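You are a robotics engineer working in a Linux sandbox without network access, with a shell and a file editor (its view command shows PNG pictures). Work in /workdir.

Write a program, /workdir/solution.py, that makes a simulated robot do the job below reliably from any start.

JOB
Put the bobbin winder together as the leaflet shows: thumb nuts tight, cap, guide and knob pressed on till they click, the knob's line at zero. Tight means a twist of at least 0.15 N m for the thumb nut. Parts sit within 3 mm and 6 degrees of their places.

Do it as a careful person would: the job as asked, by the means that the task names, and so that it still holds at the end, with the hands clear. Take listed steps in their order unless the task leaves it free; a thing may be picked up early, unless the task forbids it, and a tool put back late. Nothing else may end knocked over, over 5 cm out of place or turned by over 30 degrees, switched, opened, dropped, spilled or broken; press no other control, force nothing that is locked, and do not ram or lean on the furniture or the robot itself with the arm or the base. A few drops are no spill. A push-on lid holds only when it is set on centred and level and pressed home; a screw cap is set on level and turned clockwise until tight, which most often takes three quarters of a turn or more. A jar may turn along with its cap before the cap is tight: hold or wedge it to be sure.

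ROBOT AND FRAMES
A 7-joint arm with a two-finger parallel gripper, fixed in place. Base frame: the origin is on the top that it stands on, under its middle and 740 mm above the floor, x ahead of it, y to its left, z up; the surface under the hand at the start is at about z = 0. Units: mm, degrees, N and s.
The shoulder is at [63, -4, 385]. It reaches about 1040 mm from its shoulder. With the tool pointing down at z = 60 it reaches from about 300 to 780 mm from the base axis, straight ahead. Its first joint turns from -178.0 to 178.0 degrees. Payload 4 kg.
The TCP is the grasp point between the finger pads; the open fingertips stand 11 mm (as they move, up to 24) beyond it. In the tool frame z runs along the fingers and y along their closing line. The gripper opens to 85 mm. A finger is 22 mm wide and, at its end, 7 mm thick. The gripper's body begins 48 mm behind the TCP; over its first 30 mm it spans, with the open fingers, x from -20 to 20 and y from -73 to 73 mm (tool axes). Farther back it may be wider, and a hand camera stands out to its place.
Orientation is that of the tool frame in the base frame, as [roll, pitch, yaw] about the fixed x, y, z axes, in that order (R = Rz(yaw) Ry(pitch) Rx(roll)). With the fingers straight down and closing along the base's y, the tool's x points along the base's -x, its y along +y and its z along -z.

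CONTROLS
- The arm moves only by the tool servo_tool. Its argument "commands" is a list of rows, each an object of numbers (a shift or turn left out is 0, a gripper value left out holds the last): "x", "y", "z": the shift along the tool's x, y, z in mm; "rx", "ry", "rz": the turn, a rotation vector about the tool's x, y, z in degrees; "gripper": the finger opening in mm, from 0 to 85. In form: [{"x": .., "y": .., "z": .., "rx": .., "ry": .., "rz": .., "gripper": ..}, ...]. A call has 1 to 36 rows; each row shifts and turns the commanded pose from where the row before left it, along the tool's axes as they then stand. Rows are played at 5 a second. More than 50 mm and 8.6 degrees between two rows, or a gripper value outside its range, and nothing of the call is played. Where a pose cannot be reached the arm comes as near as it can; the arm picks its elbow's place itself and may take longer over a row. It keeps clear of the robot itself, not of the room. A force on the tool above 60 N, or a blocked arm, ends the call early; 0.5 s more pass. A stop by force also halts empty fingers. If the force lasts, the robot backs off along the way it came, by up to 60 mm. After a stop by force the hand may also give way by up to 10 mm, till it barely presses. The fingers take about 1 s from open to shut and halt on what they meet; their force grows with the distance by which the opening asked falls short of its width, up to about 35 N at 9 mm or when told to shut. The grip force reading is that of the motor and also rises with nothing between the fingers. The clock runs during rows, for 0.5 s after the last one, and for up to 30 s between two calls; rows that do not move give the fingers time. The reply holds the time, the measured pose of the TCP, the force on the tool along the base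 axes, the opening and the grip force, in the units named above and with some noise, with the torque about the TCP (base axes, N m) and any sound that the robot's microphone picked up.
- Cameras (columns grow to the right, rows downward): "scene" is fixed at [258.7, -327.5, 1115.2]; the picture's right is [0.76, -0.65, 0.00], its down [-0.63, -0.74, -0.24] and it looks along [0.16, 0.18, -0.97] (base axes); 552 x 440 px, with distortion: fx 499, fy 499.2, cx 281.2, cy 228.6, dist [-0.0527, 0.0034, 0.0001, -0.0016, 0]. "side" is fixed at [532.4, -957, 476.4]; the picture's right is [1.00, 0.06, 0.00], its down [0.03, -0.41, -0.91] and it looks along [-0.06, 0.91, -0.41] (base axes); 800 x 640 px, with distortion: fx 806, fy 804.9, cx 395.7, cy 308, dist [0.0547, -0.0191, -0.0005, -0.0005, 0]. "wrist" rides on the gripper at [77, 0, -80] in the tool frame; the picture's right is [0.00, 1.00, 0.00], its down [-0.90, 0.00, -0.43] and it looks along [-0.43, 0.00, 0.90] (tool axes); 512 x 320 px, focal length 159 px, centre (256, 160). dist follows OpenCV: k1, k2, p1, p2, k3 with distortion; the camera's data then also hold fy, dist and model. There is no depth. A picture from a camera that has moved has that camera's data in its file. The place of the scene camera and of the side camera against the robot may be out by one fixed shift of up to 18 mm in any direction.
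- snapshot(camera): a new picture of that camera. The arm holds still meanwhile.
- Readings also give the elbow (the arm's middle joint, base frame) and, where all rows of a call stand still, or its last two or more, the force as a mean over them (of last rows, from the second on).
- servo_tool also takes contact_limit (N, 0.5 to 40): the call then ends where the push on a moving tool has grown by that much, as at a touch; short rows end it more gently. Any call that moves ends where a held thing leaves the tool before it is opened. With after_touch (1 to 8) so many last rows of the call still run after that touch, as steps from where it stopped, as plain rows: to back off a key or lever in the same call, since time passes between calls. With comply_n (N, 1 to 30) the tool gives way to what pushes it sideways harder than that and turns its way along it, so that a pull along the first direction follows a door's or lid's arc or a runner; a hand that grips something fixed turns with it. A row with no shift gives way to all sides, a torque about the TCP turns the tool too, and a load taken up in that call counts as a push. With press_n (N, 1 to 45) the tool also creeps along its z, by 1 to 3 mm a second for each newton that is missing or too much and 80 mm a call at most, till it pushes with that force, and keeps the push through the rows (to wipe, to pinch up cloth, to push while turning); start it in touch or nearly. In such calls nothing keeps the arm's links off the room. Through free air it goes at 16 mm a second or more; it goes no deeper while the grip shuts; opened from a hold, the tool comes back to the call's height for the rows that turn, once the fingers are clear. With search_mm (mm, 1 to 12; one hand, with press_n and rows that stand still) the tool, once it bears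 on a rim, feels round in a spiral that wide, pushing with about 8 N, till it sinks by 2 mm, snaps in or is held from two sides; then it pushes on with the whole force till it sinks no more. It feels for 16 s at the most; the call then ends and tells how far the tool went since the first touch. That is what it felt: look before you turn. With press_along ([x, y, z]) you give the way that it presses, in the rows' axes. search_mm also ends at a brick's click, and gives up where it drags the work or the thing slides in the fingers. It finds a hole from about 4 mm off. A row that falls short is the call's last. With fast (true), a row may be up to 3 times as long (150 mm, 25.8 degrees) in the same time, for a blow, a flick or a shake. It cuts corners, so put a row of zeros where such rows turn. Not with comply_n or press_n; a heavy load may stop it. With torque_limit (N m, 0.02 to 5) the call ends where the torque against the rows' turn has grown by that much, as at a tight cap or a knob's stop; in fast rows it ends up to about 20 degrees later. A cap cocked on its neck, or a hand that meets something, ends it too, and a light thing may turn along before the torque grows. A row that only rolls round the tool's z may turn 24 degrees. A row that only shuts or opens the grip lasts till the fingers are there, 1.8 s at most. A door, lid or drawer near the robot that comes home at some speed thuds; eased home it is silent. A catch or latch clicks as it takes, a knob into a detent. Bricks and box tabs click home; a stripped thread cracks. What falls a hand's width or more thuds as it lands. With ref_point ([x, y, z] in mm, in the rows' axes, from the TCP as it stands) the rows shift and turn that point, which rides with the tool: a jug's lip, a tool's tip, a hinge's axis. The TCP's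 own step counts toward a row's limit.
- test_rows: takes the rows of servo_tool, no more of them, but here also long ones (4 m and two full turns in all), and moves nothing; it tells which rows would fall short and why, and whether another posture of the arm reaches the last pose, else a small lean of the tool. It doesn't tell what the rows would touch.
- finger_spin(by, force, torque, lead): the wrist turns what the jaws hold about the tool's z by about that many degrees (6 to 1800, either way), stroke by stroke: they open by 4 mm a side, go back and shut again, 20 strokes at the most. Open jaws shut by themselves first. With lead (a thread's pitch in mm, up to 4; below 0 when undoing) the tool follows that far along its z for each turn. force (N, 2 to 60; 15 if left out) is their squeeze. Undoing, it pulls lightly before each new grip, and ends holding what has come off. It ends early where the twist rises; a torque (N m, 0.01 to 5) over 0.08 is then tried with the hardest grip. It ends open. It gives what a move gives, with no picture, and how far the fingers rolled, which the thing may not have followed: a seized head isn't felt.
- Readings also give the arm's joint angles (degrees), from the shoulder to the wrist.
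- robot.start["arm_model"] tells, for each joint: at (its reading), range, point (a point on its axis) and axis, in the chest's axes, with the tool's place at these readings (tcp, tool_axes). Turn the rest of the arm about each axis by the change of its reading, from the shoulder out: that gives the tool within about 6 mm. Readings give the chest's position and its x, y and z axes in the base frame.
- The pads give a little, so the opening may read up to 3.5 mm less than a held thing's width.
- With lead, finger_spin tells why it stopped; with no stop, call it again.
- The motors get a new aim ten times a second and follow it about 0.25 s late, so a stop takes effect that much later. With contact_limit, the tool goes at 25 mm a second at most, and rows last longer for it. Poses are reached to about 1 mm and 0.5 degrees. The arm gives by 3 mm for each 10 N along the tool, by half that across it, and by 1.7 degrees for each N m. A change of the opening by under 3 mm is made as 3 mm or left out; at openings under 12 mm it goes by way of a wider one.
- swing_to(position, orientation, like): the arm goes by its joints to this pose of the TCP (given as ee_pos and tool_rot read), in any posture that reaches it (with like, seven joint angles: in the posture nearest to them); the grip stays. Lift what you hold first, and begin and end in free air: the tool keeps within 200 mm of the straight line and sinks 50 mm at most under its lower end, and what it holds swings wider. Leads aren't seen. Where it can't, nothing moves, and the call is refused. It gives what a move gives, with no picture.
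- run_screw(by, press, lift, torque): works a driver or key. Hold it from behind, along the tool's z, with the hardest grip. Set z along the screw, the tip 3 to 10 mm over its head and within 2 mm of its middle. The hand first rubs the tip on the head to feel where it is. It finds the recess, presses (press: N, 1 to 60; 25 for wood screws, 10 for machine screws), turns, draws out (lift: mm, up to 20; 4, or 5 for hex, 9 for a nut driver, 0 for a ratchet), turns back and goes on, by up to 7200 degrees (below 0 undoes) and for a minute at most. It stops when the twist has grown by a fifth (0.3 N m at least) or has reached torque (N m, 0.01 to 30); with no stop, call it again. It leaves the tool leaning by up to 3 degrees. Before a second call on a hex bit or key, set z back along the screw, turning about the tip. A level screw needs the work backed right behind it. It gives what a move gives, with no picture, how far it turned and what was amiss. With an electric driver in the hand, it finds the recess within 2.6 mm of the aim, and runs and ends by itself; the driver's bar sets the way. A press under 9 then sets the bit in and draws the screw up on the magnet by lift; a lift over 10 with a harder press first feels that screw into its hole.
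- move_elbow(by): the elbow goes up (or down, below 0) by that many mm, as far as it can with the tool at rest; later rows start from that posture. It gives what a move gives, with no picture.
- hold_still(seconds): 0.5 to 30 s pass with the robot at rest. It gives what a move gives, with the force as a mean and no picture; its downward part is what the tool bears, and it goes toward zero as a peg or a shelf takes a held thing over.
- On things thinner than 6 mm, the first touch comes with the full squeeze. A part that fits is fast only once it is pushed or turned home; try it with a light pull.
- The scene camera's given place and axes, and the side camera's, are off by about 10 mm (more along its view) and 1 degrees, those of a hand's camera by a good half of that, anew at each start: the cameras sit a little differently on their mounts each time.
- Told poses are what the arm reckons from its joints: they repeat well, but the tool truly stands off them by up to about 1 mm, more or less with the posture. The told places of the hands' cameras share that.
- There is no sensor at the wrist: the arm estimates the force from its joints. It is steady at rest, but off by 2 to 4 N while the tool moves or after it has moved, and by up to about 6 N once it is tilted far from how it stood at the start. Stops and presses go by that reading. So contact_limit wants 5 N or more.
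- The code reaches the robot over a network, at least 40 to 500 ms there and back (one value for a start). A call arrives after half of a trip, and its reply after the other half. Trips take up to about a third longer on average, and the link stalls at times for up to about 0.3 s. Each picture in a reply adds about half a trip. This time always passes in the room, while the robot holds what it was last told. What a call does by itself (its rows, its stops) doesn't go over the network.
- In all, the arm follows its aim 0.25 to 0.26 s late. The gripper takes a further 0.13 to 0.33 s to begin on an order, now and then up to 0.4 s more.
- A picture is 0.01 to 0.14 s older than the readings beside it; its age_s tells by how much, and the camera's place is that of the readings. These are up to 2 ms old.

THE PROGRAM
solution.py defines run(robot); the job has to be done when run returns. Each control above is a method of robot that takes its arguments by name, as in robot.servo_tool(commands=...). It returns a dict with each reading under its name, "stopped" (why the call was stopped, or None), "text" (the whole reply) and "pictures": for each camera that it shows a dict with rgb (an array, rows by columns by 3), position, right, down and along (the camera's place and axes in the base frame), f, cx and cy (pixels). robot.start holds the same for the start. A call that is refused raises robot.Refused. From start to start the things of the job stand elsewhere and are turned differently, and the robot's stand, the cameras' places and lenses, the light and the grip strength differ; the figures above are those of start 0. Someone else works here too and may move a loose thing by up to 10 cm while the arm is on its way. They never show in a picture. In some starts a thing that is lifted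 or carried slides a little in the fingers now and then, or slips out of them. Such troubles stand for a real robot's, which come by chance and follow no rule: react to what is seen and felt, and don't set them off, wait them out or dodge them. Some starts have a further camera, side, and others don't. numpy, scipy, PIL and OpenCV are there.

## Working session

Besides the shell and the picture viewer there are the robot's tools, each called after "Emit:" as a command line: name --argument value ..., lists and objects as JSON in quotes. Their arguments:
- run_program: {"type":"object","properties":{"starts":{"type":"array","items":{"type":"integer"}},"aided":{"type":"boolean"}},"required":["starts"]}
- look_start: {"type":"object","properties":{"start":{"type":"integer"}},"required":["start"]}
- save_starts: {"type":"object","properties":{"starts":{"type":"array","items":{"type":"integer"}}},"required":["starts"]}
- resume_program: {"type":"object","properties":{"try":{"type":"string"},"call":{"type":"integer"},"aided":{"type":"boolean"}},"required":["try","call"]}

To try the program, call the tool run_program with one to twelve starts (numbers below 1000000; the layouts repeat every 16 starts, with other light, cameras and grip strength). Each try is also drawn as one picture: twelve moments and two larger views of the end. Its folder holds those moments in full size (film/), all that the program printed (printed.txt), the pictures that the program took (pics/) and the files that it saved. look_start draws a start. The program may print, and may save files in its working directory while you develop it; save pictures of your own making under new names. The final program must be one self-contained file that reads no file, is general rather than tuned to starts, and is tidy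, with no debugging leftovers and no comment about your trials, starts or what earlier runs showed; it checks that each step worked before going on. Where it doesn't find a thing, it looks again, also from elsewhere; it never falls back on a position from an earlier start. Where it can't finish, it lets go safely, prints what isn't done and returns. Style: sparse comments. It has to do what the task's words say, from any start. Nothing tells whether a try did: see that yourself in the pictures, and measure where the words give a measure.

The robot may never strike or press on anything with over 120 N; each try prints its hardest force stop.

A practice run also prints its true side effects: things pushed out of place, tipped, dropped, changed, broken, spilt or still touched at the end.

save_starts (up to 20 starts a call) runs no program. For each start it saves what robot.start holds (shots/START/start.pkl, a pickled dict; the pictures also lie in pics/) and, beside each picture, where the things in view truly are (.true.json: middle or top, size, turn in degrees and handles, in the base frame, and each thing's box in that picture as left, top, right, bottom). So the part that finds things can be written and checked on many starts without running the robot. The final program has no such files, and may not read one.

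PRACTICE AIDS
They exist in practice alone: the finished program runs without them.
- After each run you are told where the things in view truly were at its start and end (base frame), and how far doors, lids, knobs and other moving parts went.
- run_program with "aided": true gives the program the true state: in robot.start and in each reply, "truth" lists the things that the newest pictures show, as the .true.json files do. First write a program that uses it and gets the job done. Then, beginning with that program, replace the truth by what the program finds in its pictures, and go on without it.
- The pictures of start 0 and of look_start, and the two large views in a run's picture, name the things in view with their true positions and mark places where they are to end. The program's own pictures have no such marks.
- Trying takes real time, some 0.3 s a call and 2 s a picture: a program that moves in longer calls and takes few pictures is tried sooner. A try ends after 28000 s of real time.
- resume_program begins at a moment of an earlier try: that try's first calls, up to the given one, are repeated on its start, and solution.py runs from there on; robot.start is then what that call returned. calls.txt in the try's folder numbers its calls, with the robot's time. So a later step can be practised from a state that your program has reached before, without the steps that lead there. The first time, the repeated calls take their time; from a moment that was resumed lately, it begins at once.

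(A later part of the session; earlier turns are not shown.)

```bash
cd /workdir && cat src/e_finding.py src/f_arm.py
```

```text
# ---------------------------------------------------------------- finding things

def wood_tint(tint):
    """The commonest tint that could be the bench's."""
    edges = [np.arange(0.1, 0.42, 0.01), np.arange(-0.58, -0.22, 0.01)]
    counts = np.histogram2d(tint[..., 0].ravel(), tint[..., 1].ravel(), edges)[0]
    counts = cv2.GaussianBlur(counts, (0, 0), 1.5, borderType=cv2.BORDER_CONSTANT)
    peaks = np.argwhere((counts == cv2.dilate(counts, np.ones((7, 7)))) & (counts > 0.25 * counts.max()))
    tints = peaks * 0.01 + [0.105, -0.575]
    return tints[np.argmin(tints[:, 1] - 0.5 * tints[:, 0])]


def wood_seen(view):
    """Points on the rim of the bench top as far as this view shows it."""
    mask = cv2.erode((view.wood & ~view.covered).astype(np.uint8), np.ones((3, 3)))
    rims = [c[:, 0] for c in cv2.findContours(mask, cv2.RETR_EXTERNAL, cv2.CHAIN_APPROX_NONE)[0]
            if cv2.contourArea(c) > 1500]
    points = view.on_level(np.vstack(rims + [np.zeros((0, 2))]), 0)
    return points[norm(points - view.eye, axis=1) < 3 * view.eye[2], :2]


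def hull(points):
    return cv2.convexHull(np.asarray(points, np.float32))[:, 0].astype(float)


def sides_of(polygon):
    """Outward normals and offsets of a convex polygon."""
    run = np.roll(polygon, -1, 0) - polygon
    normals = run[:, ::-1] * [1, -1] / norm(run, axis=1)[:, None]
    return normals, (normals * polygon).sum(1)


def inside(polygon, points):
    """How deep the points lie inside a convex polygon."""
    normals, offsets = sides_of(polygon)
    return (offsets - points[..., :2] @ normals.T).min(-1)


class Plan:
    """What the views say about a level grid over the bench."""

    def __init__(self, views, bench, cell):
        self.views, self.cell, self.corner = views, cell, bench.min(0) - 60
        xs, ys = (np.arange(a, b + 60, cell) for a, b in zip(self.corner, bench.max(0)))
        self.points = np.stack([*np.meshgrid(xs, ys), np.zeros((len(ys), len(xs)))], -1)

    def share(self, test, z):
        """In what share of the views each cell at this height passes the test."""
        hits = seen = 0
        for view in self.views:
            layers = (np.dstack([test(view), np.ones_like(view.wood)]) & ~view.covered[..., None]).astype(np.float32)
            values = sample(layers, view.project(self.points + z * UP), cv2.BORDER_CONSTANT)
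            hits, seen = hits + values[..., 0], seen + values[..., 1]
        return hits / (seen + 0.05)

    def match(self, layers, span, yaws, count=1):
        """The best poses for a pattern; layers are maps with the zones of the pattern that they should fill."""
        ticks = np.arange(-(span // self.cell), span // self.cell + 1) * self.cell
        x, y = np.meshgrid(ticks, ticks)
        found = []
        for yaw in yaws:
            c, s = np.cos(np.radians(yaw)), np.sin(np.radians(yaw))
            score = 1
            for values, zone in layers:
                kernel = zone(c * x + s * y, c * y - s * x).astype(np.float32)
                score = score * cv2.filter2D(values.astype(np.float32), -1, kernel / kernel.sum(),
                                             borderType=cv2.BORDER_CONSTANT)
            best = np.unravel_index(score.argmax(), score.shape)
            found.append((score[best], frame(self.points[best], yaw=yaw)))
        return sorted(found, key=lambda entry: -entry[0])[:count]


def is_pale(view):
    return (norm(view.tint - [-0.14, 0.22], axis=-1) < 0.17) & (view.light > 45) & ~view.wood


def find_housing(views, bench):
    plan = Plan(views, bench, 5)
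    bare = np.minimum(plan.share(lambda view: view.wood, 30) * 2, 1)
    body = plan.share(lambda view: is_pale(view) | view.coloured('green'), 45)

    def beyond(x, y):
        return np.maximum(abs(x) - 130, abs(y) - 70)

    score, pose = plan.match([(body, lambda x, y: beyond(x, y) < 0),
                              (bare, lambda x, y: abs(beyond(x, y) - 15) < 12)], 190, range(0, 180, 3))[0]
    green = cv2.GaussianBlur(plan.share(lambda view: view.coloured('green'), 65), (0, 0), 3)

    def greenness(option):
        spots = apply(option, [[*SOCKET, 0], [100, 26, 0]])[:, :2]
        return sample(green, (spots - plan.corner) / plan.cell).sum()

    return max((pose, pose @ frame(yaw=180)), key=greenness) if score > 0.3 else None


def find_leaflet(views, bench, housing):
    plan = Plan(views, bench, 8)
    bare = np.minimum(plan.share(lambda view: view.wood, 0) * 2, 1)
    bare[norm((plan.points - housing[:3, 3])[..., :2], axis=-1) < 110] = 1
    low, high = (plan.share(is_pale, z) for z in (30, 170))
    foot = (1 - bare) * (inside(bench, plan.points) > 60)
    score, pose = plan.match([(foot, lambda x, y: (abs(x) < 205) & (abs(y - 14) < 14)),
                              (bare, lambda x, y: ((abs(x) < 245) & (abs(y + 14) < 14))
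                               | ((abs(abs(x) - 232) < 14) & (abs(y) < 30))),
                              (low, lambda x, y: (abs(x) < 205) & (abs(y - 30 * LEAFLET_SLOPE) < 8)),
                              (high, lambda x, y: (abs(x) < 205) & (abs(y - 170 * LEAFLET_SLOPE) < 8))],
                             260, range(0, 360, 3))[0]
    return refit_leaflet(views, pose) if score > 0.1 else None


def refit_leaflet(views, pose):
    views = [view.cutout() for view in views]
    pose = best_shift(views, LEAFLET, pose, level_grid(30, 4), step=6, half=2)[0]
    return refine(views, LEAFLET, pose, (8, 8, 0, 0, 0, 3), reaches=(6, 4, 3, 2), step=5)[0]


def calibrate(views, housing, mount):
    """Where the camera truly sits on the hand, from views of the housing taken with different turns."""
    for reach in (24, 4):
        shifts = np.vstack([level_grid(reach, reach / 7) + z * UP for z in np.linspace(-0.6, 0.6, 5) * reach])
        sightings = []
        for view in views:
            pose = best_shift([view], HOUSING, housing, shifts, half=max(reach / 6 / view.grain(housing[:3, 3]), 0.9))[0]
            pose, quality = refine([view], HOUSING, pose, (5, 5, 8, 0.6, 0.6, 2), reaches=(4, 3, 2, 1.5, 1, 1))
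            if quality > 0.4 and Outline(view, HOUSING, pose).share > 0.55:
                sightings.append((view.told, inv(view.pose) @ pose, view.grain(pose[:3, 3])))
        if len(sightings) < 3:
            return None

        def misses(values):
            back = inv(nudged(housing, values[6:]) @ frame(DECK * UP))
            offs = [back @ told @ nudged(np.eye(4), values[:6]) @ seen @ frame(DECK * UP) for told, seen, _ in sightings]
            pose = nudged(housing, values[6:])
            return np.concatenate([np.r_[off[:3, 3] / [0.25, 0.25, 0.4], turn_of(off) / [0.15, 0.15, 0.1]] / grain
                                   for off, (_, _, grain) in zip(offs, sightings)]
                                  + [values[:6] / [10, 10, 10, 0.7, 0.7, 0.7], [pose[2, 3] / 0.4], pose[2, :2] / 0.002])

        values = least_squares(misses, np.r_[mount[:3, 3], turn_of(mount), np.zeros(6)], loss='soft_l1').x
        mount, housing = nudged(np.eye(4), values[:6]), nudged(housing, values[6:])
        for view in views:
            view.pose = view.told @ mount
    return mount, frame(housing[:3, 3], yaw=heading(housing[:, 0]))


def find_rack(views, bench, others):
    plan = Plan(views, bench, 4)

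    def over(name):
        return lambda x, y: np.hypot(abs(x + 140 - np.mean(PEGS[name])) - 60, y) < 11

    board = plan.share(lambda view: view.tint[..., 0] > 0.06, 12)
    score, pose = plan.match([(plan.share(lambda view: view.coloured('red'), 26), over('washer')),
                              (plan.share(lambda view: view.coloured('grey'), 26), over('disc')),
                              (board, lambda x, y: (abs(x + 25) < 135) & (abs(abs(y) - 23) < 7))],
                             165, range(0, 360, 3))[0]
    if score < 0.02:
        return None
    return refine(views, FULL_RACK, pose @ frame([-140, 0, 0]), (4, 4, 0, 0, 0, 2), others, (2.5, 2, 1.5, 1), step=2.5)[0]


def grown(mask, pixels):
    return cv2.dilate(mask, cv2.getStructuringElement(cv2.MORPH_ELLIPSE, (2 * pixels + 1,) * 2)) > 0


def blobs(view, known, bench):
    """Colours, middles and sizes of the patches on the bench that no known thing explains."""
    free = ~grown(view.mask(known), 2) & ~view.covered
    for colour in ('purple', 'red', 'green', 'blue', 'yellow', 'plain'):
        mask = (view.coloured(colour) & free).astype(np.uint8)
        mask = cv2.morphologyEx(cv2.morphologyEx(mask, cv2.MORPH_CLOSE, np.ones((2, 2))), cv2.MORPH_OPEN, np.ones((3, 3)))
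        free &= ~grown(mask, 2)
        _, _, stats, middles = cv2.connectedComponentsWithStats(mask)
        for (*corner, width, height, area), middle in zip(stats[1:], middles[1:]):
            point = view.on_level(middle, 8)
            area = area * view.grain(point) ** 2 * (view.pose[:3, 2] @ (point - view.eye)) / norm(point - view.eye)
            whole = min(corner) > 0 and (np.add(corner, [width, height]) < view.size).all()
            if whole and inside(bench, point) > 8 and norm(point - view.eye) < 2.2 * view.eye[2] and 60 < area < 7000:
                yield colour, middle, area


def best_views(views, points, others, count=3):
    """The closest views that show most of the points."""
    chosen = []
    for view in sorted(views, key=lambda view: norm(points[0] - view.eye)):
        if len(chosen) == count or chosen and norm(points[0] - view.eye) > 1.5 * norm(points[0] - chosen[0].eye):
            break
        if view.shows(points, others, shrink=0).mean() > 0.7:
            chosen.append(view)
    return chosen


def colour_match(view, kind, pose):
    """From 0 to 1: whether the part's colour fills its outline and ends there."""
    body = view.mask([(kind.shape, pose)])
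    rim = grown(body, 3) & ~grown(body, 1) & ~view.covered
    family = view.coloured('plain' if kind.colour in PLAIN else kind.colour)
    fill = view.share(view.coloured(kind.colour), apply(pose, kind.core))
    spill = family[rim].mean() if rim.any() else 1.0
    return min(1.0, 0.15 + fill / 0.6) * (1 - spill) ** 2


def judge(views, kind, pose, others, slack=(2, 2, 0.5, 0, 0, 8)):
    """Fits a resting part to the views; returns a score from 0 to 1 and the pose."""
    round_and_upright = not kind.period and abs(pose[2, 2]) > 0.99
    slack = (*slack[:5], 0 if round_and_upright else slack[5])
    pose, quality = refine(views, kind.shape, pose, slack, others, (2, 1.5, 1, 1), pivot=kind.centre)
    return quality * np.mean([colour_match(view, kind, pose) for view in views]), pose


def identify(view, views, kinds, colour, pixel, area, others, level=0.0):
    """The kinds that a patch could be, each with its best score and pose."""
    spot = view.on_level(pixel, level + 10)
    views = best_views(views, spot + np.vstack([level_grid(10, 10), 15 * UP]), others) or [view]
    options = {}
    for kind in kinds:
        if kind.colour != colour and not (colour == 'plain' and kind.colour in PLAIN):
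            continue
        for stance, rotation in kind.stances.items():
            period = (180 if kind.flips else 360) if stance == 'lying' else kind.period
            guesses = []
            for yaw in np.arange(0, max(period, 1), 8 if kind.shape.radius > 50 else 15):
                pose = kind.resting(turn([0, 0, yaw]) @ rotation, level * UP)
                centre = apply(pose, kind.centre)
                pose = shifted(pose, view.on_level(pixel, centre[2]) - centre)
                if yaw == 0 and not fits_patch(view, kind, pose, area):
                    break
                spacing = max(0.9 * views[0].grain(spot), 1.2)
                guesses.append(best_shift(views[:2], kind.shape, pose, level_grid(7, spacing)))
            for pose, _ in sorted(guesses, key=lambda guess: -guess[1])[:3 if stance == kind.usual else 1]:
                score, pose = judge(views, kind, pose, others)
                score *= 1 if stance == kind.usual else 0.85
                if score > options.get(kind, (0.1,))[0]:
                    options[kind] = score, pose
    return options


def fits_patch(view, kind, pose, area):
    """Whether the part, so placed, is about the size and the shade of the patch."""
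    core = apply(pose, kind.core)
    ray = core.mean(0) - view.eye
    size = cv2.contourArea(cv2.convexHull(view.project(core).astype(np.float32))) / 0.75 ** 2
    size *= view.grain(core.mean(0)) ** 2 * (view.pose[:3, 2] @ ray) / norm(ray)
    return 0.25 < area / size < (9 if kind.name == 'bobbin' else 3)
# ---------------------------------------------------------------- the arm

class Arm:
    """Kinematics from the robot's own model, for many postures at once."""

    def __init__(self, start):
        model = start['arm_model']
        chest = frame(start['chest position'], np.array(start['chest axes']).T)
        self.rest, self.limits = np.array(model['at'], float), np.array(model['range'], float)
        self.points = apply(chest, model['point'])
        axes = np.array(model['axis']) @ chest[:3, :3].T
        self.axes = axes / norm(axes, axis=1)[:, None]
        self.tool = chest @ frame(model['tcp'], Rotation.from_matrix(np.array(model['tool_axes']).T).as_matrix())
        self.skew = np.cross(np.eye(3), self.axes[:, None])
        self.foot = self.points[0] * [1, 1, 0]

    def forward(self, joints):
        """Tool poses, and the points and axes of the joints."""
        angles = np.radians(joints - self.rest)[..., None, None]
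        turns = np.eye(3) + np.sin(angles) * self.skew + (1 - np.cos(angles)) * (self.skew @ self.skew)
        rotation, shift = np.tile(np.eye(3), (len(joints), 1, 1)), np.zeros((len(joints), 3))
        points, axes = [], []
        for number, (point, axis) in enumerate(zip(self.points, self.axes)):
            points.append(rotation @ point + shift)
            axes.append(rotation @ axis)
            rotation = rotation @ turns[:, number]
            shift = points[-1] - rotation @ point
        poses = np.tile(np.eye(4), (len(joints), 1, 1))
        poses[:, :3, :3], poses[:, :3, 3] = rotation, shift
        return poses @ self.tool, np.stack(points, 1), np.stack(axes, 1)

    def solve(self, poses, seeds, rounds=25):
        """Joints that reach the poses with the seeds' upper-arm twist, and how far inside their range."""
        joints, free = np.array(seeds, float), [0, 1, 3, 4, 5, 6]
        todo = np.arange(len(joints))
        for _ in range(rounds):
            now, points, axes = self.forward(joints[todo])
            twist = Rotation.from_matrix(poses[todo, :3, :3] @ now[:, :3, :3].transpose(0, 2, 1)).as_rotvec()
            error = np.hstack([(poses[todo, :3, 3] - now[:, :3, 3]) / 300, twist])
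            slope = np.concatenate([np.cross(axes, now[:, None, :3, 3] - points) / 300, axes], 2)[:, free]
            step = np.linalg.solve(slope @ slope.transpose(0, 2, 1) + 3e-4 * np.eye(6), slope @ error[..., None])[..., 0]
            step *= np.minimum(1, 0.6 / (abs(step).max(1, keepdims=True) + 1e-9))
            joints[np.ix_(todo, free)] += np.degrees(step)
            todo = todo[abs(error).max(1) > 3e-3]
            if not len(todo):
                break
        joints = wrap(joints)
        spare = self.spare(joints).min(1)
        spare[todo] = -np.inf
        return joints, spare

    def spare(self, joints):
        return np.minimum(joints - self.limits[:, 0], self.limits[:, 1] - joints)

    def postures(self, poses):
        """For each pose its easiest posture and a cost, which is infinite out of reach."""
        poses, twists = np.array(poses), np.array([0, 30, -30, 60, -60])
        wrists = poses[:, :3, 3] - 310 * poses[:, :3, 2] - self.foot
        bearing = np.degrees(np.arctan2(wrists[:, 1], wrists[:, 0]))
        seeds = np.tile([0.0, 45, 0, 95, 0, 40, 0], (len(poses), len(twists), 1))
        seeds[..., 0], seeds[..., 2] = bearing[:, None] + 0.6 * twists, twists
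        seeds, goals = seeds.reshape(-1, 7), np.repeat(poses, len(twists), 0)
        off = self.forward(seeds)[0][:, :3, :3].transpose(0, 2, 1) @ goals[:, :3, :3]
        roll = np.degrees(np.arctan2(off[:, 1, 0] - off[:, 0, 1], off[:, 0, 0] + off[:, 1, 1]))
        seeds[:, 6] = roll * np.sign(self.axes[6] @ self.tool[:3, 2])
        joints, spare = self.solve(goals, seeds)
        flipped = wrap(joints * [1, 1, 1, 1, 1, -1, 1] + [0, 0, 0, 0, 180, 0, 180])
        joints = np.stack([joints, flipped], 1)
        room = self.spare(joints)
        cost = ((np.maximum(0, 1 - room / [25, 15, 25, 12, 35, 15, 40]) ** 2 * [3, 3, 3, 2, 3, 3, 3]).sum(-1)
                + np.maximum(0, 1 - abs(joints[..., 5]) / 25) + np.maximum(0, 1 - joints[..., 3] / 40) * 3
                + (abs(joints[..., 2]) / 70) ** 2 + (abs(joints[..., 4]) / 130) ** 2)
        usable = (room > [3, 3, 3, 1, 8, 3, 8]).all(-1) & np.isfinite(spare)[:, None] & (joints[..., 3] > 15)
        cost = np.where(usable, cost, np.inf).reshape(len(poses), -1)
        best, rows = cost.argmin(1), np.arange(len(poses))
        return joints.reshape(len(poses), -1, 7)[rows, best], cost[rows, best]


def box_distances(points, boxes, most=45):
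    """How far each box is from the nearest point, up to most; points are given as three rows."""
    low, high = boxes[:, ::2].astype(np.float32), boxes[:, 1::2].astype(np.float32)
    near = ((points > low.min(0)[:, None] - most) & (points < high.max(0)[:, None] + most)).all(0)
    squares = 0
    for row, a, b in zip(points[:, near], low.T[..., None], high.T[..., None]):
        squares = squares + (row - np.clip(row, a, b)) ** 2
    return np.sqrt(squares.min(1, initial=most ** 2))


class Space:
    """What the hand and the arm have to keep clear of: things, a floor, and a fence round the bench."""
    MARGINS = np.array([1.5] * 4 + [4] * 4 + [6, 6, 8, 8, 8, 10])

    def __init__(self, arm, things, fence, floor=0.0):
        self.arm, self.floor = arm, floor
        self.normals, self.offsets = sides_of(fence)
        points = np.vstack([apply(pose, shape.skin()) for shape, pose in things])
        self.points = np.ascontiguousarray(points.T, np.float32)
        self.tall = points[(points[:, 2] > 90) & (norm((points - arm.foot)[:, :2], axis=1) > 60)][::2]

    def seen_from(self, pose):
        back = inv(pose).astype(np.float32)
        return back[:3, :3] @ self.points + back[:3, 3:]

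    def room(self, tool, gap, load=None):
        """Distance to spare round the hand; load is a held shape with its pose in the tool's frame."""
        boxes = hand_boxes(gap)
        # The very tips are meant to come close to whatever bears a part.
        boxes[:4, 5] -= [6, 6, 3, 3]
        ways = np.vstack([-UP, np.c_[self.normals, np.zeros(len(self.normals))]])
        turned_ways = (ways @ tool[:3, :3])[:, None]
        extents = np.maximum(boxes[:, ::2] * turned_ways, boxes[:, 1::2] * turned_ways).sum(-1)
        planes = (np.r_[-self.floor, self.offsets - 10] - ways @ tool[:3, 3])[:, None] - extents
        room = (np.minimum(box_distances(self.seen_from(tool), boxes), planes.min(0)) - self.MARGINS).min()
        if load is not None:
            shape, pose = load
            bounds = np.stack([shape.corners.min(0), shape.corners.max(0)], 1).reshape(1, 6)
            lowest = apply(tool @ pose, shape.corners)[:, 2].min()
            room = min(room, box_distances(self.seen_from(tool @ pose), bounds)[0] - 2, lowest - 2)
        return room

    def arm_room(self, tool, joint_points):
        chain = [*joint_points[[1, 3, 5]], apply(tool, [0, 0, -190])]
        room = np.inf
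        for a, b, radius in zip(chain, chain[1:], (60, 60, 55)):
            share = np.clip((self.tall - a) @ (b - a) / ((b - a) @ (b - a)), 0, 1)
            nearest = norm(self.tall - a - share[:, None] * (b - a), axis=1).min()
            room = min(room, min(nearest, b[2], (self.offsets - self.normals @ b[:2]).min()) - radius)
        return room

    def room_along(self, poses, gap, least=0.0):
        room, way = np.inf, [poses[0]]
        for pose in poses[1:]:
            way += between(way[-1], pose, 16, 8)
        for tool in sorted(way, key=lambda tool: tool[2, 3]):
            room = min(room, self.room(tool, gap))
            if room < least:
                break
        return room

    def swing_is_free(self, route, gap, load, widest):
        """Whether the arm can go by its joints through these postures, with a berth between the ends."""
        joints = np.vstack([np.linspace(a, b, int((abs(b - a) * [4, 4, 3, 3, 2, 2, 1]).sum() / 8) + 2)
                            for a, b in zip(route, route[1:])])
        tools, points, _ = self.arm.forward(joints)
        gone = np.r_[0, np.cumsum(norm(np.diff(tools[:, :3, 3], axis=0), axis=1))]
        ends = [min(0, self.room(tools[i], gap, load)) for i in (0, -1)]
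        berth = np.minimum(np.minimum(ends[0] + 0.3 * gone, ends[1] + 0.3 * (gone[-1] - gone)) - 3, widest)
        order = np.argsort(tools[:, 2, 3])
        return all(min(self.room(tools[i], gap, load), self.arm_room(tools[i], points[i])) >= berth[i] for i in order)


def between(start, end, step, angle, least=1):
    """Poses on the straight way from start to end."""
    shift, twist = end[:3, 3] - start[:3, 3], turn_of(end[:3, :3] @ start[:3, :3].T)
    count = max(int(max(norm(shift) / step, norm(twist) / angle)) + 1, least)
    return [nudged(start, np.r_[shift, twist] * i / count) for i in range(1, count + 1)]


def rows_through(poses):
    steps = [inv(a) @ b for a, b in zip(poses, poses[1:])]
    return [dict(zip(('x', 'y', 'z', 'rx', 'ry', 'rz'), map(float, np.r_[s[:3, 3], turn_of(s)]))) for s in steps]


class Hand:
    """The robot's controls, with its latest readings."""

    def __init__(self, robot):
        self.robot, self.arm = robot, Arm(robot.start)
        self.holding, self.clicked = None, False
        self.note(robot.start)
        picture = robot.start['pictures']['wrist']
        self.aim, self.camera, self.mount = self.tool, inv(self.tool) @ camera_pose(picture), np.eye(4)
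        self.wood = wood_tint(tint_of(picture['rgb']))
        self.view = View(picture, self.camera, self.mount, self.tool, self.gap, self.wood)

    def note(self, reply):
        self.reply = reply
        self.tool = frame(reply['ee_pos'], Rotation.from_euler('xyz', reply['tool_rot'], degrees=True).as_matrix())
        self.joints, self.gap = np.array(reply['joint angles'], float), reply['finger_gap']
        self.clicked |= bool(re.search(r'heard:.*(snap|click)', reply['text']))

    def call(self, name, aim=None, **arguments):
        """Runs a control and returns why it stopped early, or None; aim is the pose that it asks for."""
        self.note(getattr(self.robot, name)(**arguments))
        trace(self, name, arguments)  #DBG
        stopped = self.reply['stopped']
        # The arm lands with some scatter, which is not to be carried into the next rows.
        near = aim is not None and not stopped and apart(aim, self.tool)[0] < 1.5
        self.aim = between(aim, self.tool, np.inf, np.inf, 2)[0] if near else self.tool
        if self.holding and ('left the tool' in str(stopped) or self.gap < 0.5 * self.holding):
            self.holding = None
            raise Lost('the part slipped out of the fingers')
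        return stopped

    def wait(self, seconds=0.5):
        self.call('hold_still', self.aim, seconds=seconds)

    def look(self):
        self.wait()
        picture = self.robot.snapshot(camera='wrist')['pictures']['wrist']
        self.view = View(picture, self.camera, self.mount, self.tool, self.gap, self.wood)
        keep(self, picture)  #DBG
        return self.view

    def footprint(self):
        """Points round the ground that the arm now covers."""
        joints = self.arm.forward(self.joints[None])[1][0]
        return np.vstack([circle(85, 0, point)[:, :2] for point in joints[[1, 3, 5]]]
                         + [circle(40, 0, apply(self.tool, point))[:, :2]
                            for point in itertools.product((-50, 90), (-65, 65), (0,))])

    def grip(self, opening):
        self.holding = None
        self.call('servo_tool', self.aim, commands=[{'gripper': float(opening)}])

    def glide(self, *poses, step=25.0, **limits):
        """Moves on straight lines through the poses; returns why it stopped early, or None."""
        path = [self.aim]
        for pose in poses:
            path += between(path[-1], pose, step, 6)
        for first in range(0, len(path) - 1, 36):
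            leg = path[first:first + 37]
            stopped = self.call('servo_tool', leg[-1], commands=rows_through(leg), **limits)
            if stopped:
                return stopped
        return None

    def press_down(self, force, seconds):
        self.call('servo_tool', commands=[{}] * int(5 * seconds), press_n=force, press_along=(-self.tool[2, :3]).tolist())

    def routes(self, goal):
        """Ways to a posture: direct, or lifted at either end, shortest first."""
        ends = np.array([self.joints, goal])
        lifted = []
        for joints, tool in zip(ends, self.arm.forward(ends)[0]):
            out = (tool[:3, 3] - self.arm.foot) * [1, 1, 0]
            inward = out * (420 / norm(out) - 1)
            poses = np.array([shifted(tool, rise * UP + pull * inward)
                              for rise, pull in ((70, 0), (150, 0), (150, 0.5), (250, 0.2), (250, 0.8), (380, 0.8))])
            found, spare = self.arm.solve(poses, np.tile(joints, (len(poses), 1)))
            found = found[(spare > 2) & (abs(found - joints).max(1) < 100) & (poses[:, 2, 3] < 560)]
            lifted.append([[]] + [[q] for q in found] + [[joints - [0, lean, 0, 0, 0, 0, 0]] for lean in (15, 30)])
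        routes = [[ends[0], *a, *b, goal] for a in lifted[0] for b in lifted[1]]
        return sorted(routes, key=lambda r: abs(np.diff(r, axis=0))[:, :6].max(1).sum() + 10 * len(r))

    def swing(self, pose, joints):
        angles = Rotation.from_matrix(pose[:3, :3]).as_euler('xyz', degrees=True)
        stopped = self.call('swing_to', pose, position=pose[:3, 3].tolist(), orientation=angles.tolist(),
                            like=joints.tolist())
        if stopped:
            raise Trouble(f'the arm was stopped on its way: {stopped}')

    def travel(self, pose, joints, space, load=None, berths=(28, 14, 5)):
        """Swings to the pose by a free route."""
        refusals = 0
        for berth, route in itertools.product(berths, self.routes(joints)):
            if not space.swing_is_free([self.joints, *route[1:]], self.gap, load, berth):
                continue
            try:
                for stop in route[1:]:
                    legs = int(abs(stop - self.joints)[:6].max() / 60) + 1
                    for leg in np.linspace(self.joints, stop, legs + 1)[1:]:
                        self.swing(pose if np.allclose(leg, joints) else self.arm.forward(leg[None])[0][0], leg)
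                return
            except self.robot.Refused:
                refusals += 1
                if refusals == 4:
                    break
        raise NoWay('no free way there')
```

```bash
cd /workdir && cat src/g_bench.py src/h_scout.py
```

```text
# ---------------------------------------------------------------- what is where

class Part:
    """A loose thing, with a score and a pose for each kind that it could be.

    It stands on 'nothing' but a flat top, on the 'rack', or on its 'pin'.
    """

    def __init__(self, options, on='nothing'):
        self.options, self.on = options, on
        self.kind = max(options, key=lambda kind: options[kind][0])
        self.fast, self.misses = False, []

    @property
    def score(self):
        return self.options[self.kind][0]

    @property
    def pose(self):
        return self.options[self.kind][1]

    @property
    def centre(self):
        return apply(self.pose, self.kind.centre)

    def put(self, pose, on):
        self.options, self.on = {self.kind: (0.8, pose)}, on


class Bench:
    """The bench and the things on it, as last seen."""

    def __init__(self):
        self.outline = self.housing = self.leaflet = self.rack = None
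        self.parts, self.mounted, self.steps = [], [], list(STEPS)

    def widen(self, views):
        known = [] if self.outline is None else [self.outline]
        self.outline = hull(np.vstack(known + [wood_seen(view) for view in views]))

    def find_fixtures(self, views):
        self.housing = find_housing(views, self.outline)
        if self.housing is not None:
            self.leaflet = find_leaflet(views, self.outline, self.housing)
            self.rack = None
            self.rack = find_rack(views, self.outline, self.fixtures())
        if any(pose is None for pose in (self.housing, self.leaflet, self.rack)):
            return False
        self.parts = [Part({KINDS[name]: (0.8, self.rack @ frame([x, 0, 24]))}, 'rack') for name in PEGS for x in PEGS[name]]
        self.parts.append(Part({KINDS['mast']: (0.8, self.rack @ frame([0, 0, 13.5]))}, 'rack'))
        return True

    def refit_fixtures(self, views):
        self.leaflet = refit_leaflet(views, self.leaflet)
        near = sorted(views, key=lambda view: norm(view.eye - apply(self.rack, [115, 0, 0])))[:4]
        others = [(HOUSING, self.housing), (LEAFLET, self.leaflet)]
        rack = best_shift(near, FULL_RACK, self.rack, level_grid(14, 2), others, half=1.2)[0]
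        self.move_rack(refine(near, FULL_RACK, rack, (3, 3, 0, 0, 0, 2), others, (3, 2, 1.5, 1), step=2.5)[0])

    def move_rack(self, pose):
        for part in self.parts:
            if part.on == 'rack':
                part.put(pose @ inv(self.rack) @ part.pose, 'rack')
        self.rack = pose

    def track_rack(self, views):
        others = [(shape, pose) for shape, pose in self.things() if shape is not RACK]
        pose = track(views, RACK, self.rack, others, 0.35)
        if pose is not None:
            self.move_rack(shifted(pose, -pose[2, 3] * UP))

    def track_housing(self, views, held=()):
        others = [(shape, pose) for shape, pose in self.things() if shape is not HOUSING]
        pose = track(views, HOUSING, shifted(self.housing, -self.housing[2, 3] * UP), others + list(held), 0.55)
        if pose is None:
            raise Trouble('the housing is not where it was')
        self.housing = pose

    def fixtures(self):
        things = [(STAND, np.eye(4)), (HOUSING, self.housing), (LEAFLET, self.leaflet), (RACK, self.rack)]
        return ([(shape, pose) for shape, pose in things if pose is not None]
                + [(kind.shape, self.housing @ pose) for kind, pose in self.mounted])

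    def things(self, without=None):
        return self.fixtures() + [(part.kind.shape, part.pose) for part in self.parts
                                  if part is not without and part.on != 'hand']

    def free_spots(self, foot, near, without):
        """Clear places on the bench within easy reach, best first."""
        spots = level_grid(640, 30) + foot
        spots = spots[(norm(spots - foot, axis=1) > 300) & (inside(self.outline, spots) > 90)]
        taken = np.vstack([apply(pose, shape.skin()[::5])[:, :2] for shape, pose in self.things(without)])
        clear = cKDTree(taken).query(spots[:, :2])[0]
        merit = np.minimum(clear, 130) - 0.05 * norm(spots - near, axis=1) - 0.15 * abs(norm(spots - foot, axis=1) - 470)
        chosen = []
        for index in np.argsort(-merit):
            if clear[index] > 45 and all(norm(spots[index] - spot) > 70 for spot in chosen):
                chosen.append(spots[index])
        return chosen

    def scan(self, views):
        """Brings the loose parts up to date with these views."""
        for part in [part for part in self.parts if part.on == 'nothing']:
            core = apply(part.pose, part.kind.core)
            seen = [view for view in views if view.shows(core, self.things(part), 6, 0).all()]
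            view = min(seen, key=lambda view: norm(view.eye - part.centre), default=None)
            if view and view.grain(part.centre) < 2.5 and view.share(view.wood, core) > 0.6:
                print('   gone', part.kind.name, part.centre.round())  #DBG
                self.parts.remove(part)
        wanted = [step.kind for step in self.steps]
        placed = [part.kind for part in self.parts if part.on != 'nothing']
        kinds = [kind for kind in KINDS.values() if wanted.count(kind) > placed.count(kind)]
        for view in views:
            sure = [part for part in self.parts if part.on != 'nothing' or part.score > 0.55 or part.kind.name == 'cone']
            known = self.fixtures() + [(part.kind.shape, part.pose) for part in sure]
            for colour, pixel, area in blobs(view, known, self.outline):
                options = identify(view, views, kinds, colour, pixel, area, known)
                if options:
                    self.admit(Part(options))

    def admit(self, part):
        """Adds a part, or pools it with those already known at its place."""
        rivals = [other for other in self.parts
                  if norm(other.centre - part.centre) < 0.4 * (other.kind.width + part.kind.width) + 4]
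        options = {}
        for kind, (score, pose) in itertools.chain(*(one.options.items() for one in [*rivals, part])):
            if score > options.get(kind, (0,))[0]:
                options[kind] = score, pose
        best = Part(options)
        if best.score > 0.3 and all(other.on == 'nothing' for other in rivals):
            kept = rivals[0] if rivals else part
            if not rivals: print('   new', best.kind.name, round(best.score, 2), best.centre.round(), lean_of(best.pose).round())  #DBG
            kept.options, kept.kind = options, best.kind
            self.parts = [other for other in self.parts if other not in rivals] + [kept]

    def review(self, part, views):
        """Judges a part anew from closer views, and forgets it if it is not there."""
        if part.on == 'rack':
            self.track_rack(views)
        others = self.things(part)
        for kind, (_, pose) in list(part.options.items()):
            pose = best_shift(views, kind.shape, pose, level_grid(3 if kind.name == 'mast' else 6, 1), others)[0]
            part.options[kind] = judge(views, kind, pose, others, (2, 2, 0.5, 0, 0, 8))
        print('   review', {k.name: round(float(v[0]), 2) for k, v in part.options.items()}, part.centre.round(1))  #DBG
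        # The mast mirrors what is round it; only the fingers can tell that it has left the rack.
        if part.on == 'rack' and part.kind.name == 'mast' and len(part.misses) < 2:
            part.put(part.pose, 'rack')
        if max(score for score, _ in part.options.values()) < 0.2:
            self.parts.remove(part)

    def share_out(self):
        """The part for each of the steps still to do, or None where there is none."""
        wanted = [step.kind for step in self.steps]
        scores = np.array([[part.options.get(kind, (0,))[0] for part in self.parts] + [0] for kind in wanted])
        shares = [None] * len(wanted)
        for row, column in zip(*linear_sum_assignment(scores, maximize=True)):
            if scores[row, column] >= 0.2:
                shares[row] = self.parts[column]
                shares[row].kind = wanted[row]
        return shares

    def candidates(self):
        """The parts that suit the next step; one that is on its pin comes first."""
        parts = [part for part in self.share_out() if part and part.kind is self.steps[0].kind]
        return sorted(parts, key=lambda part: (part.on != 'pin', len(part.misses)))

    def mount(self, part):
        step = self.steps.pop(0)
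        self.parts.remove(part)
        self.mounted.append((part.kind, frame(step.seat[:3, 3], yaw=heading((inv(self.housing) @ part.pose)[:, 0]))))
# ---------------------------------------------------------------- looking round

class Scout:
    """Moves the camera about to fill in the bench."""

    def __init__(self, hand, bench):
        self.hand, self.bench = hand, bench
        self.home = hand.footprint()
        self.rounds = 0

    def space(self, without=None, floor=0.0):
        fence = hull(np.vstack([self.bench.outline, self.home]))
        return Space(self.hand.arm, self.bench.things(without), fence, floor)

    def visit(self, pose, joints, space):
        """A view from this pose, or None if there is no free way to it."""
        points = self.hand.arm.forward(joints[None])[1][0]
        if min(space.room(pose, self.hand.gap), space.arm_room(pose, points)) < 12:
            return None
        try:
            self.hand.travel(pose, joints, space, berths=(28, 14))
        except NoWay:
            return None
        return self.hand.look()

    def stations(self, height, spacing):
        """Reachable poses that turn the camera to the ground; they differ from round to round."""
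        poses, phase = [], 0.37 * self.rounds % 1
        self.rounds += 1
        for radius in np.arange(130 + phase * spacing, 850, spacing):
            for bearing in np.arange(phase, 2 * np.pi * radius / spacing) * np.degrees(spacing / radius):
                position = self.hand.arm.foot + turn([0, 0, bearing]) @ [radius, 0, height]
                poses += [frame(position, pointing_down(bearing + yaw, tilt))
                          for yaw, tilt in ((0, 28), (0, 45), (80, 22), (-80, 22), (0, -10))]
        joints, costs = self.hand.arm.postures(poses)
        return [(pose, q) for pose, q, cost in zip(poses, joints, costs) if cost < 3]

    def sweep(self, floor, margin, least):
        """Yields views from above the floor, till the bench and a margin round it have been seen."""
        cells = level_grid(1500, 40) + self.hand.arm.foot
        unseen, stations = np.ones(len(cells), bool), self.stations(floor + 45, 0.3 * floor + 70)
        for _ in range(20):
            space, fixtures = self.space(floor=floor), self.bench.fixtures()
            wanted = np.nonzero(unseen & (inside(self.bench.outline, cells) > -margin))[0]

            def covered(view, screens):
                near = wanted[norm((cells[wanted] - view.eye)[:, :2], axis=1) < 1.2 * view.eye[2]]
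                return near[view.shows(cells[near], screens, 12)]

            def worth(station, screens):
                count = len(covered(self.hand.view.moved(station[0]), screens))
                return count / (1 + abs(station[1] - self.hand.joints).max() / 200) * (count >= least)

            ranked = sorted((s for s in stations if space.room(s[0], self.hand.gap) > 12), key=lambda s: -worth(s, ()))
            scored = [(worth(station, fixtures), station) for station in ranked[:40]]
            views = (self.visit(*station, space) for score, station in sorted(scored, key=lambda s: -s[0]) if score)
            view = next(filter(None, views), None)
            if view is None:
                return
            unseen[covered(view, fixtures)] = False
            yield view

    def views_of(self, point, distance, floor, count):
        """Views of a point from well spread sides and slants."""
        poses = []
        for yaw, tilt in itertools.product(range(0, 360, 20), (5, 22, 42)):
            pose = frame(rotation=pointing_down(yaw, tilt))
            camera = self.hand.view.moved(pose).pose
            poses.append(shifted(pose, point - apply(camera, [0, -0.1 * distance, distance])))
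        options = [(pose, q) for pose, q, cost in zip(poses, *self.hand.arm.postures(poses)) if cost < 4]
        space, views = self.space(floor=floor), []

        def novelty(option):
            turns = [norm(turn_of(inv(view.tool) @ option[0])) for view in views]
            return min(turns + [62]) - 0.12 * abs(option[1] - self.hand.joints).max()

        while options and len(views) < count:
            options.sort(key=novelty)
            views += filter(None, [self.visit(*options.pop(), space)])
        return views

    def survey(self):
        """Finds the fixtures from on high, then the camera's place on the hand, then the loose parts."""
        hand, bench = self.hand, self.bench
        views = [hand.view]
        bench.widen(views)
        hand.glide(shifted(hand.tool, max(0, 350 - hand.tool[2, 3]) * UP))
        for _ in range(3):
            for view in self.sweep(300, 120, 25):
                views.append(view)
                bench.widen([view])
            if bench.find_fixtures(views):
                break
        else:
            raise Trouble('the housing, the leaflet or the rack was not found')
        for distance in (210, 260, 310):
            close = self.views_of(apply(bench.housing, DECK * UP), distance, 120, 7)
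            found = calibrate(close, bench.housing, hand.mount)
            if found:
                break
        else:
            raise Trouble('the housing could not be measured')
        hand.mount, bench.housing = found
        for view in views:
            view.pose = view.told @ hand.mount
        bench.outline = None
        bench.widen(views + close)
        bench.refit_fixtures(views + close)
        low = list(self.sweep(110, -10, 4))
        bench.refit_fixtures(low + close)
        bench.scan(low + close)

    def search(self, near=None):
        """Looks for the parts that are missing: round a point first, then all over the bench."""
        bench = self.bench
        for distance in () if near is None else (200, 300):
            if None in bench.share_out():
                bench.scan(self.views_of(near, distance, 110, 2))
        for floor in (110, 180):
            for view in self.sweep(floor, 0, 4) if None in bench.share_out() else ():
                bench.scan([view])
                if None not in bench.share_out():
                    return
```

```bash
cd /workdir && cat src/i_grasps.py
```

```text
# ---------------------------------------------------------------- planning grasps

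BACK_OFF, HOVER = 75.0, 25.0


def backed(tool, distance):
    return tool @ frame([0, 0, -distance])


def tip_corners(rotation, gap):
    """The corners of a fingertip about the TCP, the lower one first."""
    corners = np.array([[-11, 0, fingertip(gap)], [11, 0, fingertip(gap)]]) @ rotation.T
    return corners[np.argsort(corners[:, 2].round(6), kind='stable')]


def level_grasp(width, height, tips, tilt, lean=0):
    """The tool's pose about a thing that rests on the origin, with the camera toward +x."""
    rotation = pointing_down(0, tilt)
    slant, rise = np.radians(max(abs(tilt), 0.01)), 0.75 * min(height - tips, 16)
    ahead = min(rise / np.tan(slant), 22 / np.cos(slant) - rise * np.tan(slant))
    offset = (ahead - rise * np.tan(slant)) / 2 * (1 if tilt >= 0 else -1)
    grasp = frame([-offset, 0, 0] - tip_corners(rotation, width)[0], rotation)
    return frame([0, 0, tips + (width / 2 + 14) * np.sin(np.radians(abs(lean)))], turn([lean, 0, 0])) @ grasp


def raising_grasp(kind, tilt):
    """The tool's pose about an upright part such that it can also lie on the side away from the fingers."""
    rotation = pointing_down(0, tilt)
    low, high = tip_corners(rotation, kind.width)
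    reach = min(kind.width / 2 - 1.5, 8) * np.sign(tilt)
    return frame([reach - high[0], 0, max(kind.tips, 1.5) - low[2]], rotation)


class Move:
    """A pose of the tool at a part, with the ways there and back and what it all costs."""

    def __init__(self, tool, pose, width, cost=0.0):
        self.tool, self.hold, self.width, self.cost = tool, inv(tool) @ pose, width, cost
        self.opening = min(width + 15, 85)
        self.there = self.back = self.joints = self.stance = None
        self.checked = False

    @property
    def pose(self):
        return self.tool @ self.hold

    def carried(self, motion):
        """The same move at a part that has undergone this motion."""
        move = copy.copy(self)
        move.tool = motion @ self.tool
        move.there, move.back = (([motion @ pose for pose in way[0]], *way[1:]) for way in (self.there, self.back))
        return move


class Planner:
    """Finds ways to take a part and to set it down. With fine, it tries more and accepts less room."""

    def __init__(self, scout, part, fine=False):
        self.scout, self.arm, self.part, self.kind, self.fine = scout, scout.hand.arm, part, part.kind, fine
        self.with_part, self.without_part = scout.space(), scout.space(part)

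    def carrying_picks(self, tilts, leans=(0,)):
        """Grasps that leave the part as it rests."""
        kind, pose = self.kind, self.part.pose
        corners = apply(pose, kind.shape.corners)
        floor, height = corners[:, 2].min(), np.ptp(corners[:, 2])
        foot = np.r_[apply(pose, kind.shape.middle)[:2], floor]
        standing = abs(pose[2, 2]) > 0.7
        tips = (kind.tips if self.part.on == 'rack' else max(kind.tips, 0.4)) if standing else max(1.5, height / 2 - 8)
        all_round = standing and not kind.square
        first = heading(pose[:, 0 if standing else 2])
        moves = []
        for side in first + np.arange(0, 360, (5 if self.fine else 15) if all_round else 90):
            place = frame(foot, yaw=side)
            width = kind.width if all_round else np.ptp(corners @ place[:3, 1])
            held = pose @ frame(yaw=(side - first) * np.sign(pose[2, 2])) if all_round and not kind.period else pose
            for tilt, lean in itertools.product(tilts, (0,) if all_round else leans):
                cost = 0.012 * abs(tilt) + 0.008 * max(-tilt, 0) + 0.1 * abs(lean) + (width > kind.width + 9)
                if width < 70:
                    moves.append(Move(place @ level_grasp(width, height, tips, tilt, lean), held, width, cost))
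        return self.with_ways(moves)

    def raising_picks(self):
        """Grasps of a lying part that also serve to stand it up."""
        kind, pose, moves = self.kind, self.part.pose, []
        for pose, tilt in itertools.product([pose, kind.flipped(pose)][:1 + kind.flips], (45, -45, 35, -35, 55, -55)):
            turned_pose = pose @ frame(yaw=heading(-pose[2, :2] * np.sign(tilt)))
            moves.append(Move(turned_pose @ raising_grasp(kind, tilt), pose if kind.period else turned_pose,
                              kind.width, 0.02 * abs(abs(tilt) - 45) + 0.3 * (tilt < 0)))
        return self.with_ways(moves)

    def with_ways(self, picks):
        lift = 5 if self.part.on != 'rack' else 32 if self.kind.name == 'mast' else 10
        for pick in picks:
            lifted = shifted(pick.tool, lift * UP)
            pick.opening += 10 * (self.kind.height > 50)
            pick.cost += sum(2 * np.exp(-apart(pick.tool, missed)[1] / 25) for missed in self.part.misses)
            pick.there = [backed(pick.tool, BACK_OFF), pick.tool], pick.opening, self.with_part
            pick.back = [pick.tool, lifted, backed(lifted, BACK_OFF)], pick.width, self.without_part
        return self.reachable(picks)

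    def places(self, hold, width, poses, rise):
        """Ways to lower the part, so held, from this far above any of the poses."""
        moves = []
        for pose in poses:
            tool = pose @ inv(hold)
            lowest = tool[2, 3] + tip_corners(tool[:3, :3], width)[0, 2]
            above = max(0, apply(pose, self.kind.shape.corners)[:, 2].min() + 0.4 - lowest) * UP
            move = Move(shifted(tool, above), shifted(pose, above), width)
            move.opening = min(width + 11, 85)
            move.there = [shifted(tool, rise * UP), move.tool], width, self.without_part
            move.back = [move.tool, backed(move.tool, BACK_OFF)], move.opening, self.without_part
            moves.append(move)
        return self.reachable(moves)

    def reachable(self, moves):
        """The moves that the arm can make from end to end, cheapest first."""
        if not moves:
            return []
        joints, costs = self.arm.postures([move.tool for move in moves])
        for ends in ([move.back[0][-1] for move in moves], [move.there[0][0] for move in moves]):
            found, spare = self.arm.solve(np.array(ends), joints)
            costs[(spare < 1) | (abs(found - joints).max(1) > 50)] = np.inf
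        for move, start, cost in zip(moves, found, costs):
            move.joints, move.cost = start, move.cost + cost
        return sorted((move for move in moves if np.isfinite(move.cost)), key=lambda move: move.cost)

    def cheapest(self, moves):
        """The cheapest move once tight clearance is charged for; None if none is free."""
        while moves:
            move = min(moves, key=lambda move: move.cost)
            if move.checked:
                return move if np.isfinite(move.cost) else None
            move.cost, move.checked = move.cost + self.tightness(move), True
        return None

    def tightness(self, move):
        room, least = np.inf, -3.5 if self.fine else 0.0
        for poses, gap, space in (move.there, move.back):
            room = min(room, space.room_along(poses, gap, least))
            if room < least:
                return np.inf
        start, space = move.there[0][0], self.without_part
        wide = min(space.arm_room(start, self.arm.forward(move.joints[None])[1][0]), space.room(start, move.there[1]) + 5)
        return np.inf if wide < 0 else max(0, 1 - room / 4) ** 2 + max(0, 1 - wide / 30)

    def fitting(self, step, hold, width):
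        """The best way to fit the part, so held, or None."""
        seat = self.scout.bench.housing @ step.seat
        poses = [seat @ frame(yaw=yaw) for yaw in range(0, 360, self.kind.period or 15)]
        return self.cheapest(self.places(hold, width, poses, step.entry - step.height + HOVER))

    def direct_pick(self, step):
        """The best pick that also serves to fit the part, or None."""
        if self.part.pose[2, 2] > 0.7:
            picks = self.carrying_picks(self.tilts())
        else:
            picks = self.raising_picks() if self.part.pose[2, 2] > -0.7 else []
        groups = {}
        for pick in picks:
            groups.setdefault((pick.hold.round(1) + 0.0).tobytes(), []).append(pick)
        best, least = None, np.inf
        for moves in groups.values():
            pick = self.cheapest(moves) if moves[0].cost < least else None
            place = pick and pick.cost < least and self.fitting(step, pick.hold, pick.width)
            if place and pick.cost + place.cost < least:
                best, least = pick, pick.cost + place.cost
        return best

    def tilts(self):
        return range(-40, 61, 5 if self.fine else 10)

    def spinning_pick(self):
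        """A grasp of a nut on its thread, as nearly along it as the arm can."""
        kind, head = self.kind, apply(self.part.pose, [0, 0, 9])
        for slant in range(0, 13, 2):
            tools = [backed(frame(head, pointing_down(yaw, tilt)), fingertip(kind.width) - 6)
                     for yaw in range(0, 360, 15) for tilt in {slant, -slant}]
            pick = self.cheapest(self.with_ways([Move(tool, self.part.pose, kind.width) for tool in tools]))
            if pick:
                return pick
        return None

    def pick(self, step):
        """The best pick; if it has a stance, the part is first to be set down in that."""
        if self.part.on == 'pin':
            return self.spinning_pick() if step.fit == 'screw' else self.cheapest(self.carrying_picks(self.tilts()))
        pick = self.direct_pick(step)
        if pick is None and abs(self.part.pose[2, 2]) < 0.7:
            pick = self.cheapest(self.raising_picks())
            if pick:
                pick.stance = np.eye(3)
        if pick is None:
            pick = self.cheapest(self.carrying_picks(self.tilts(), range(-32, 33, 8)))
            if pick:
                pick.stance = pick.pose[:3, :3]
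        return pick

    def staging(self, step, hold, width, stance):
        """A way to set the part down where it can well be taken again, or None."""
        fallback = None
        for spot in self.scout.bench.free_spots(self.arm.foot, self.part.centre, self.part)[:6]:
            poses = [self.kind.resting(turn([0, 0, yaw]) @ stance, spot) for yaw in range(0, 360, 20)]
            moves = self.places(hold, width, poses, 45)
            for _ in range(len(moves) if self.kind.square or stance[2, 2] < 0.7 else 1):
                move = self.cheapest(moves)
                if move is None:
                    break
                moves.remove(move)
                fallback = fallback or move
                later = copy.copy(self)
                later.part = Part({self.kind: (1, self.kind.resting(move.pose[:3, :3], spot))})
                later.with_part = self.without_part
                if later.direct_pick(step):
                    return move
        return fallback
```

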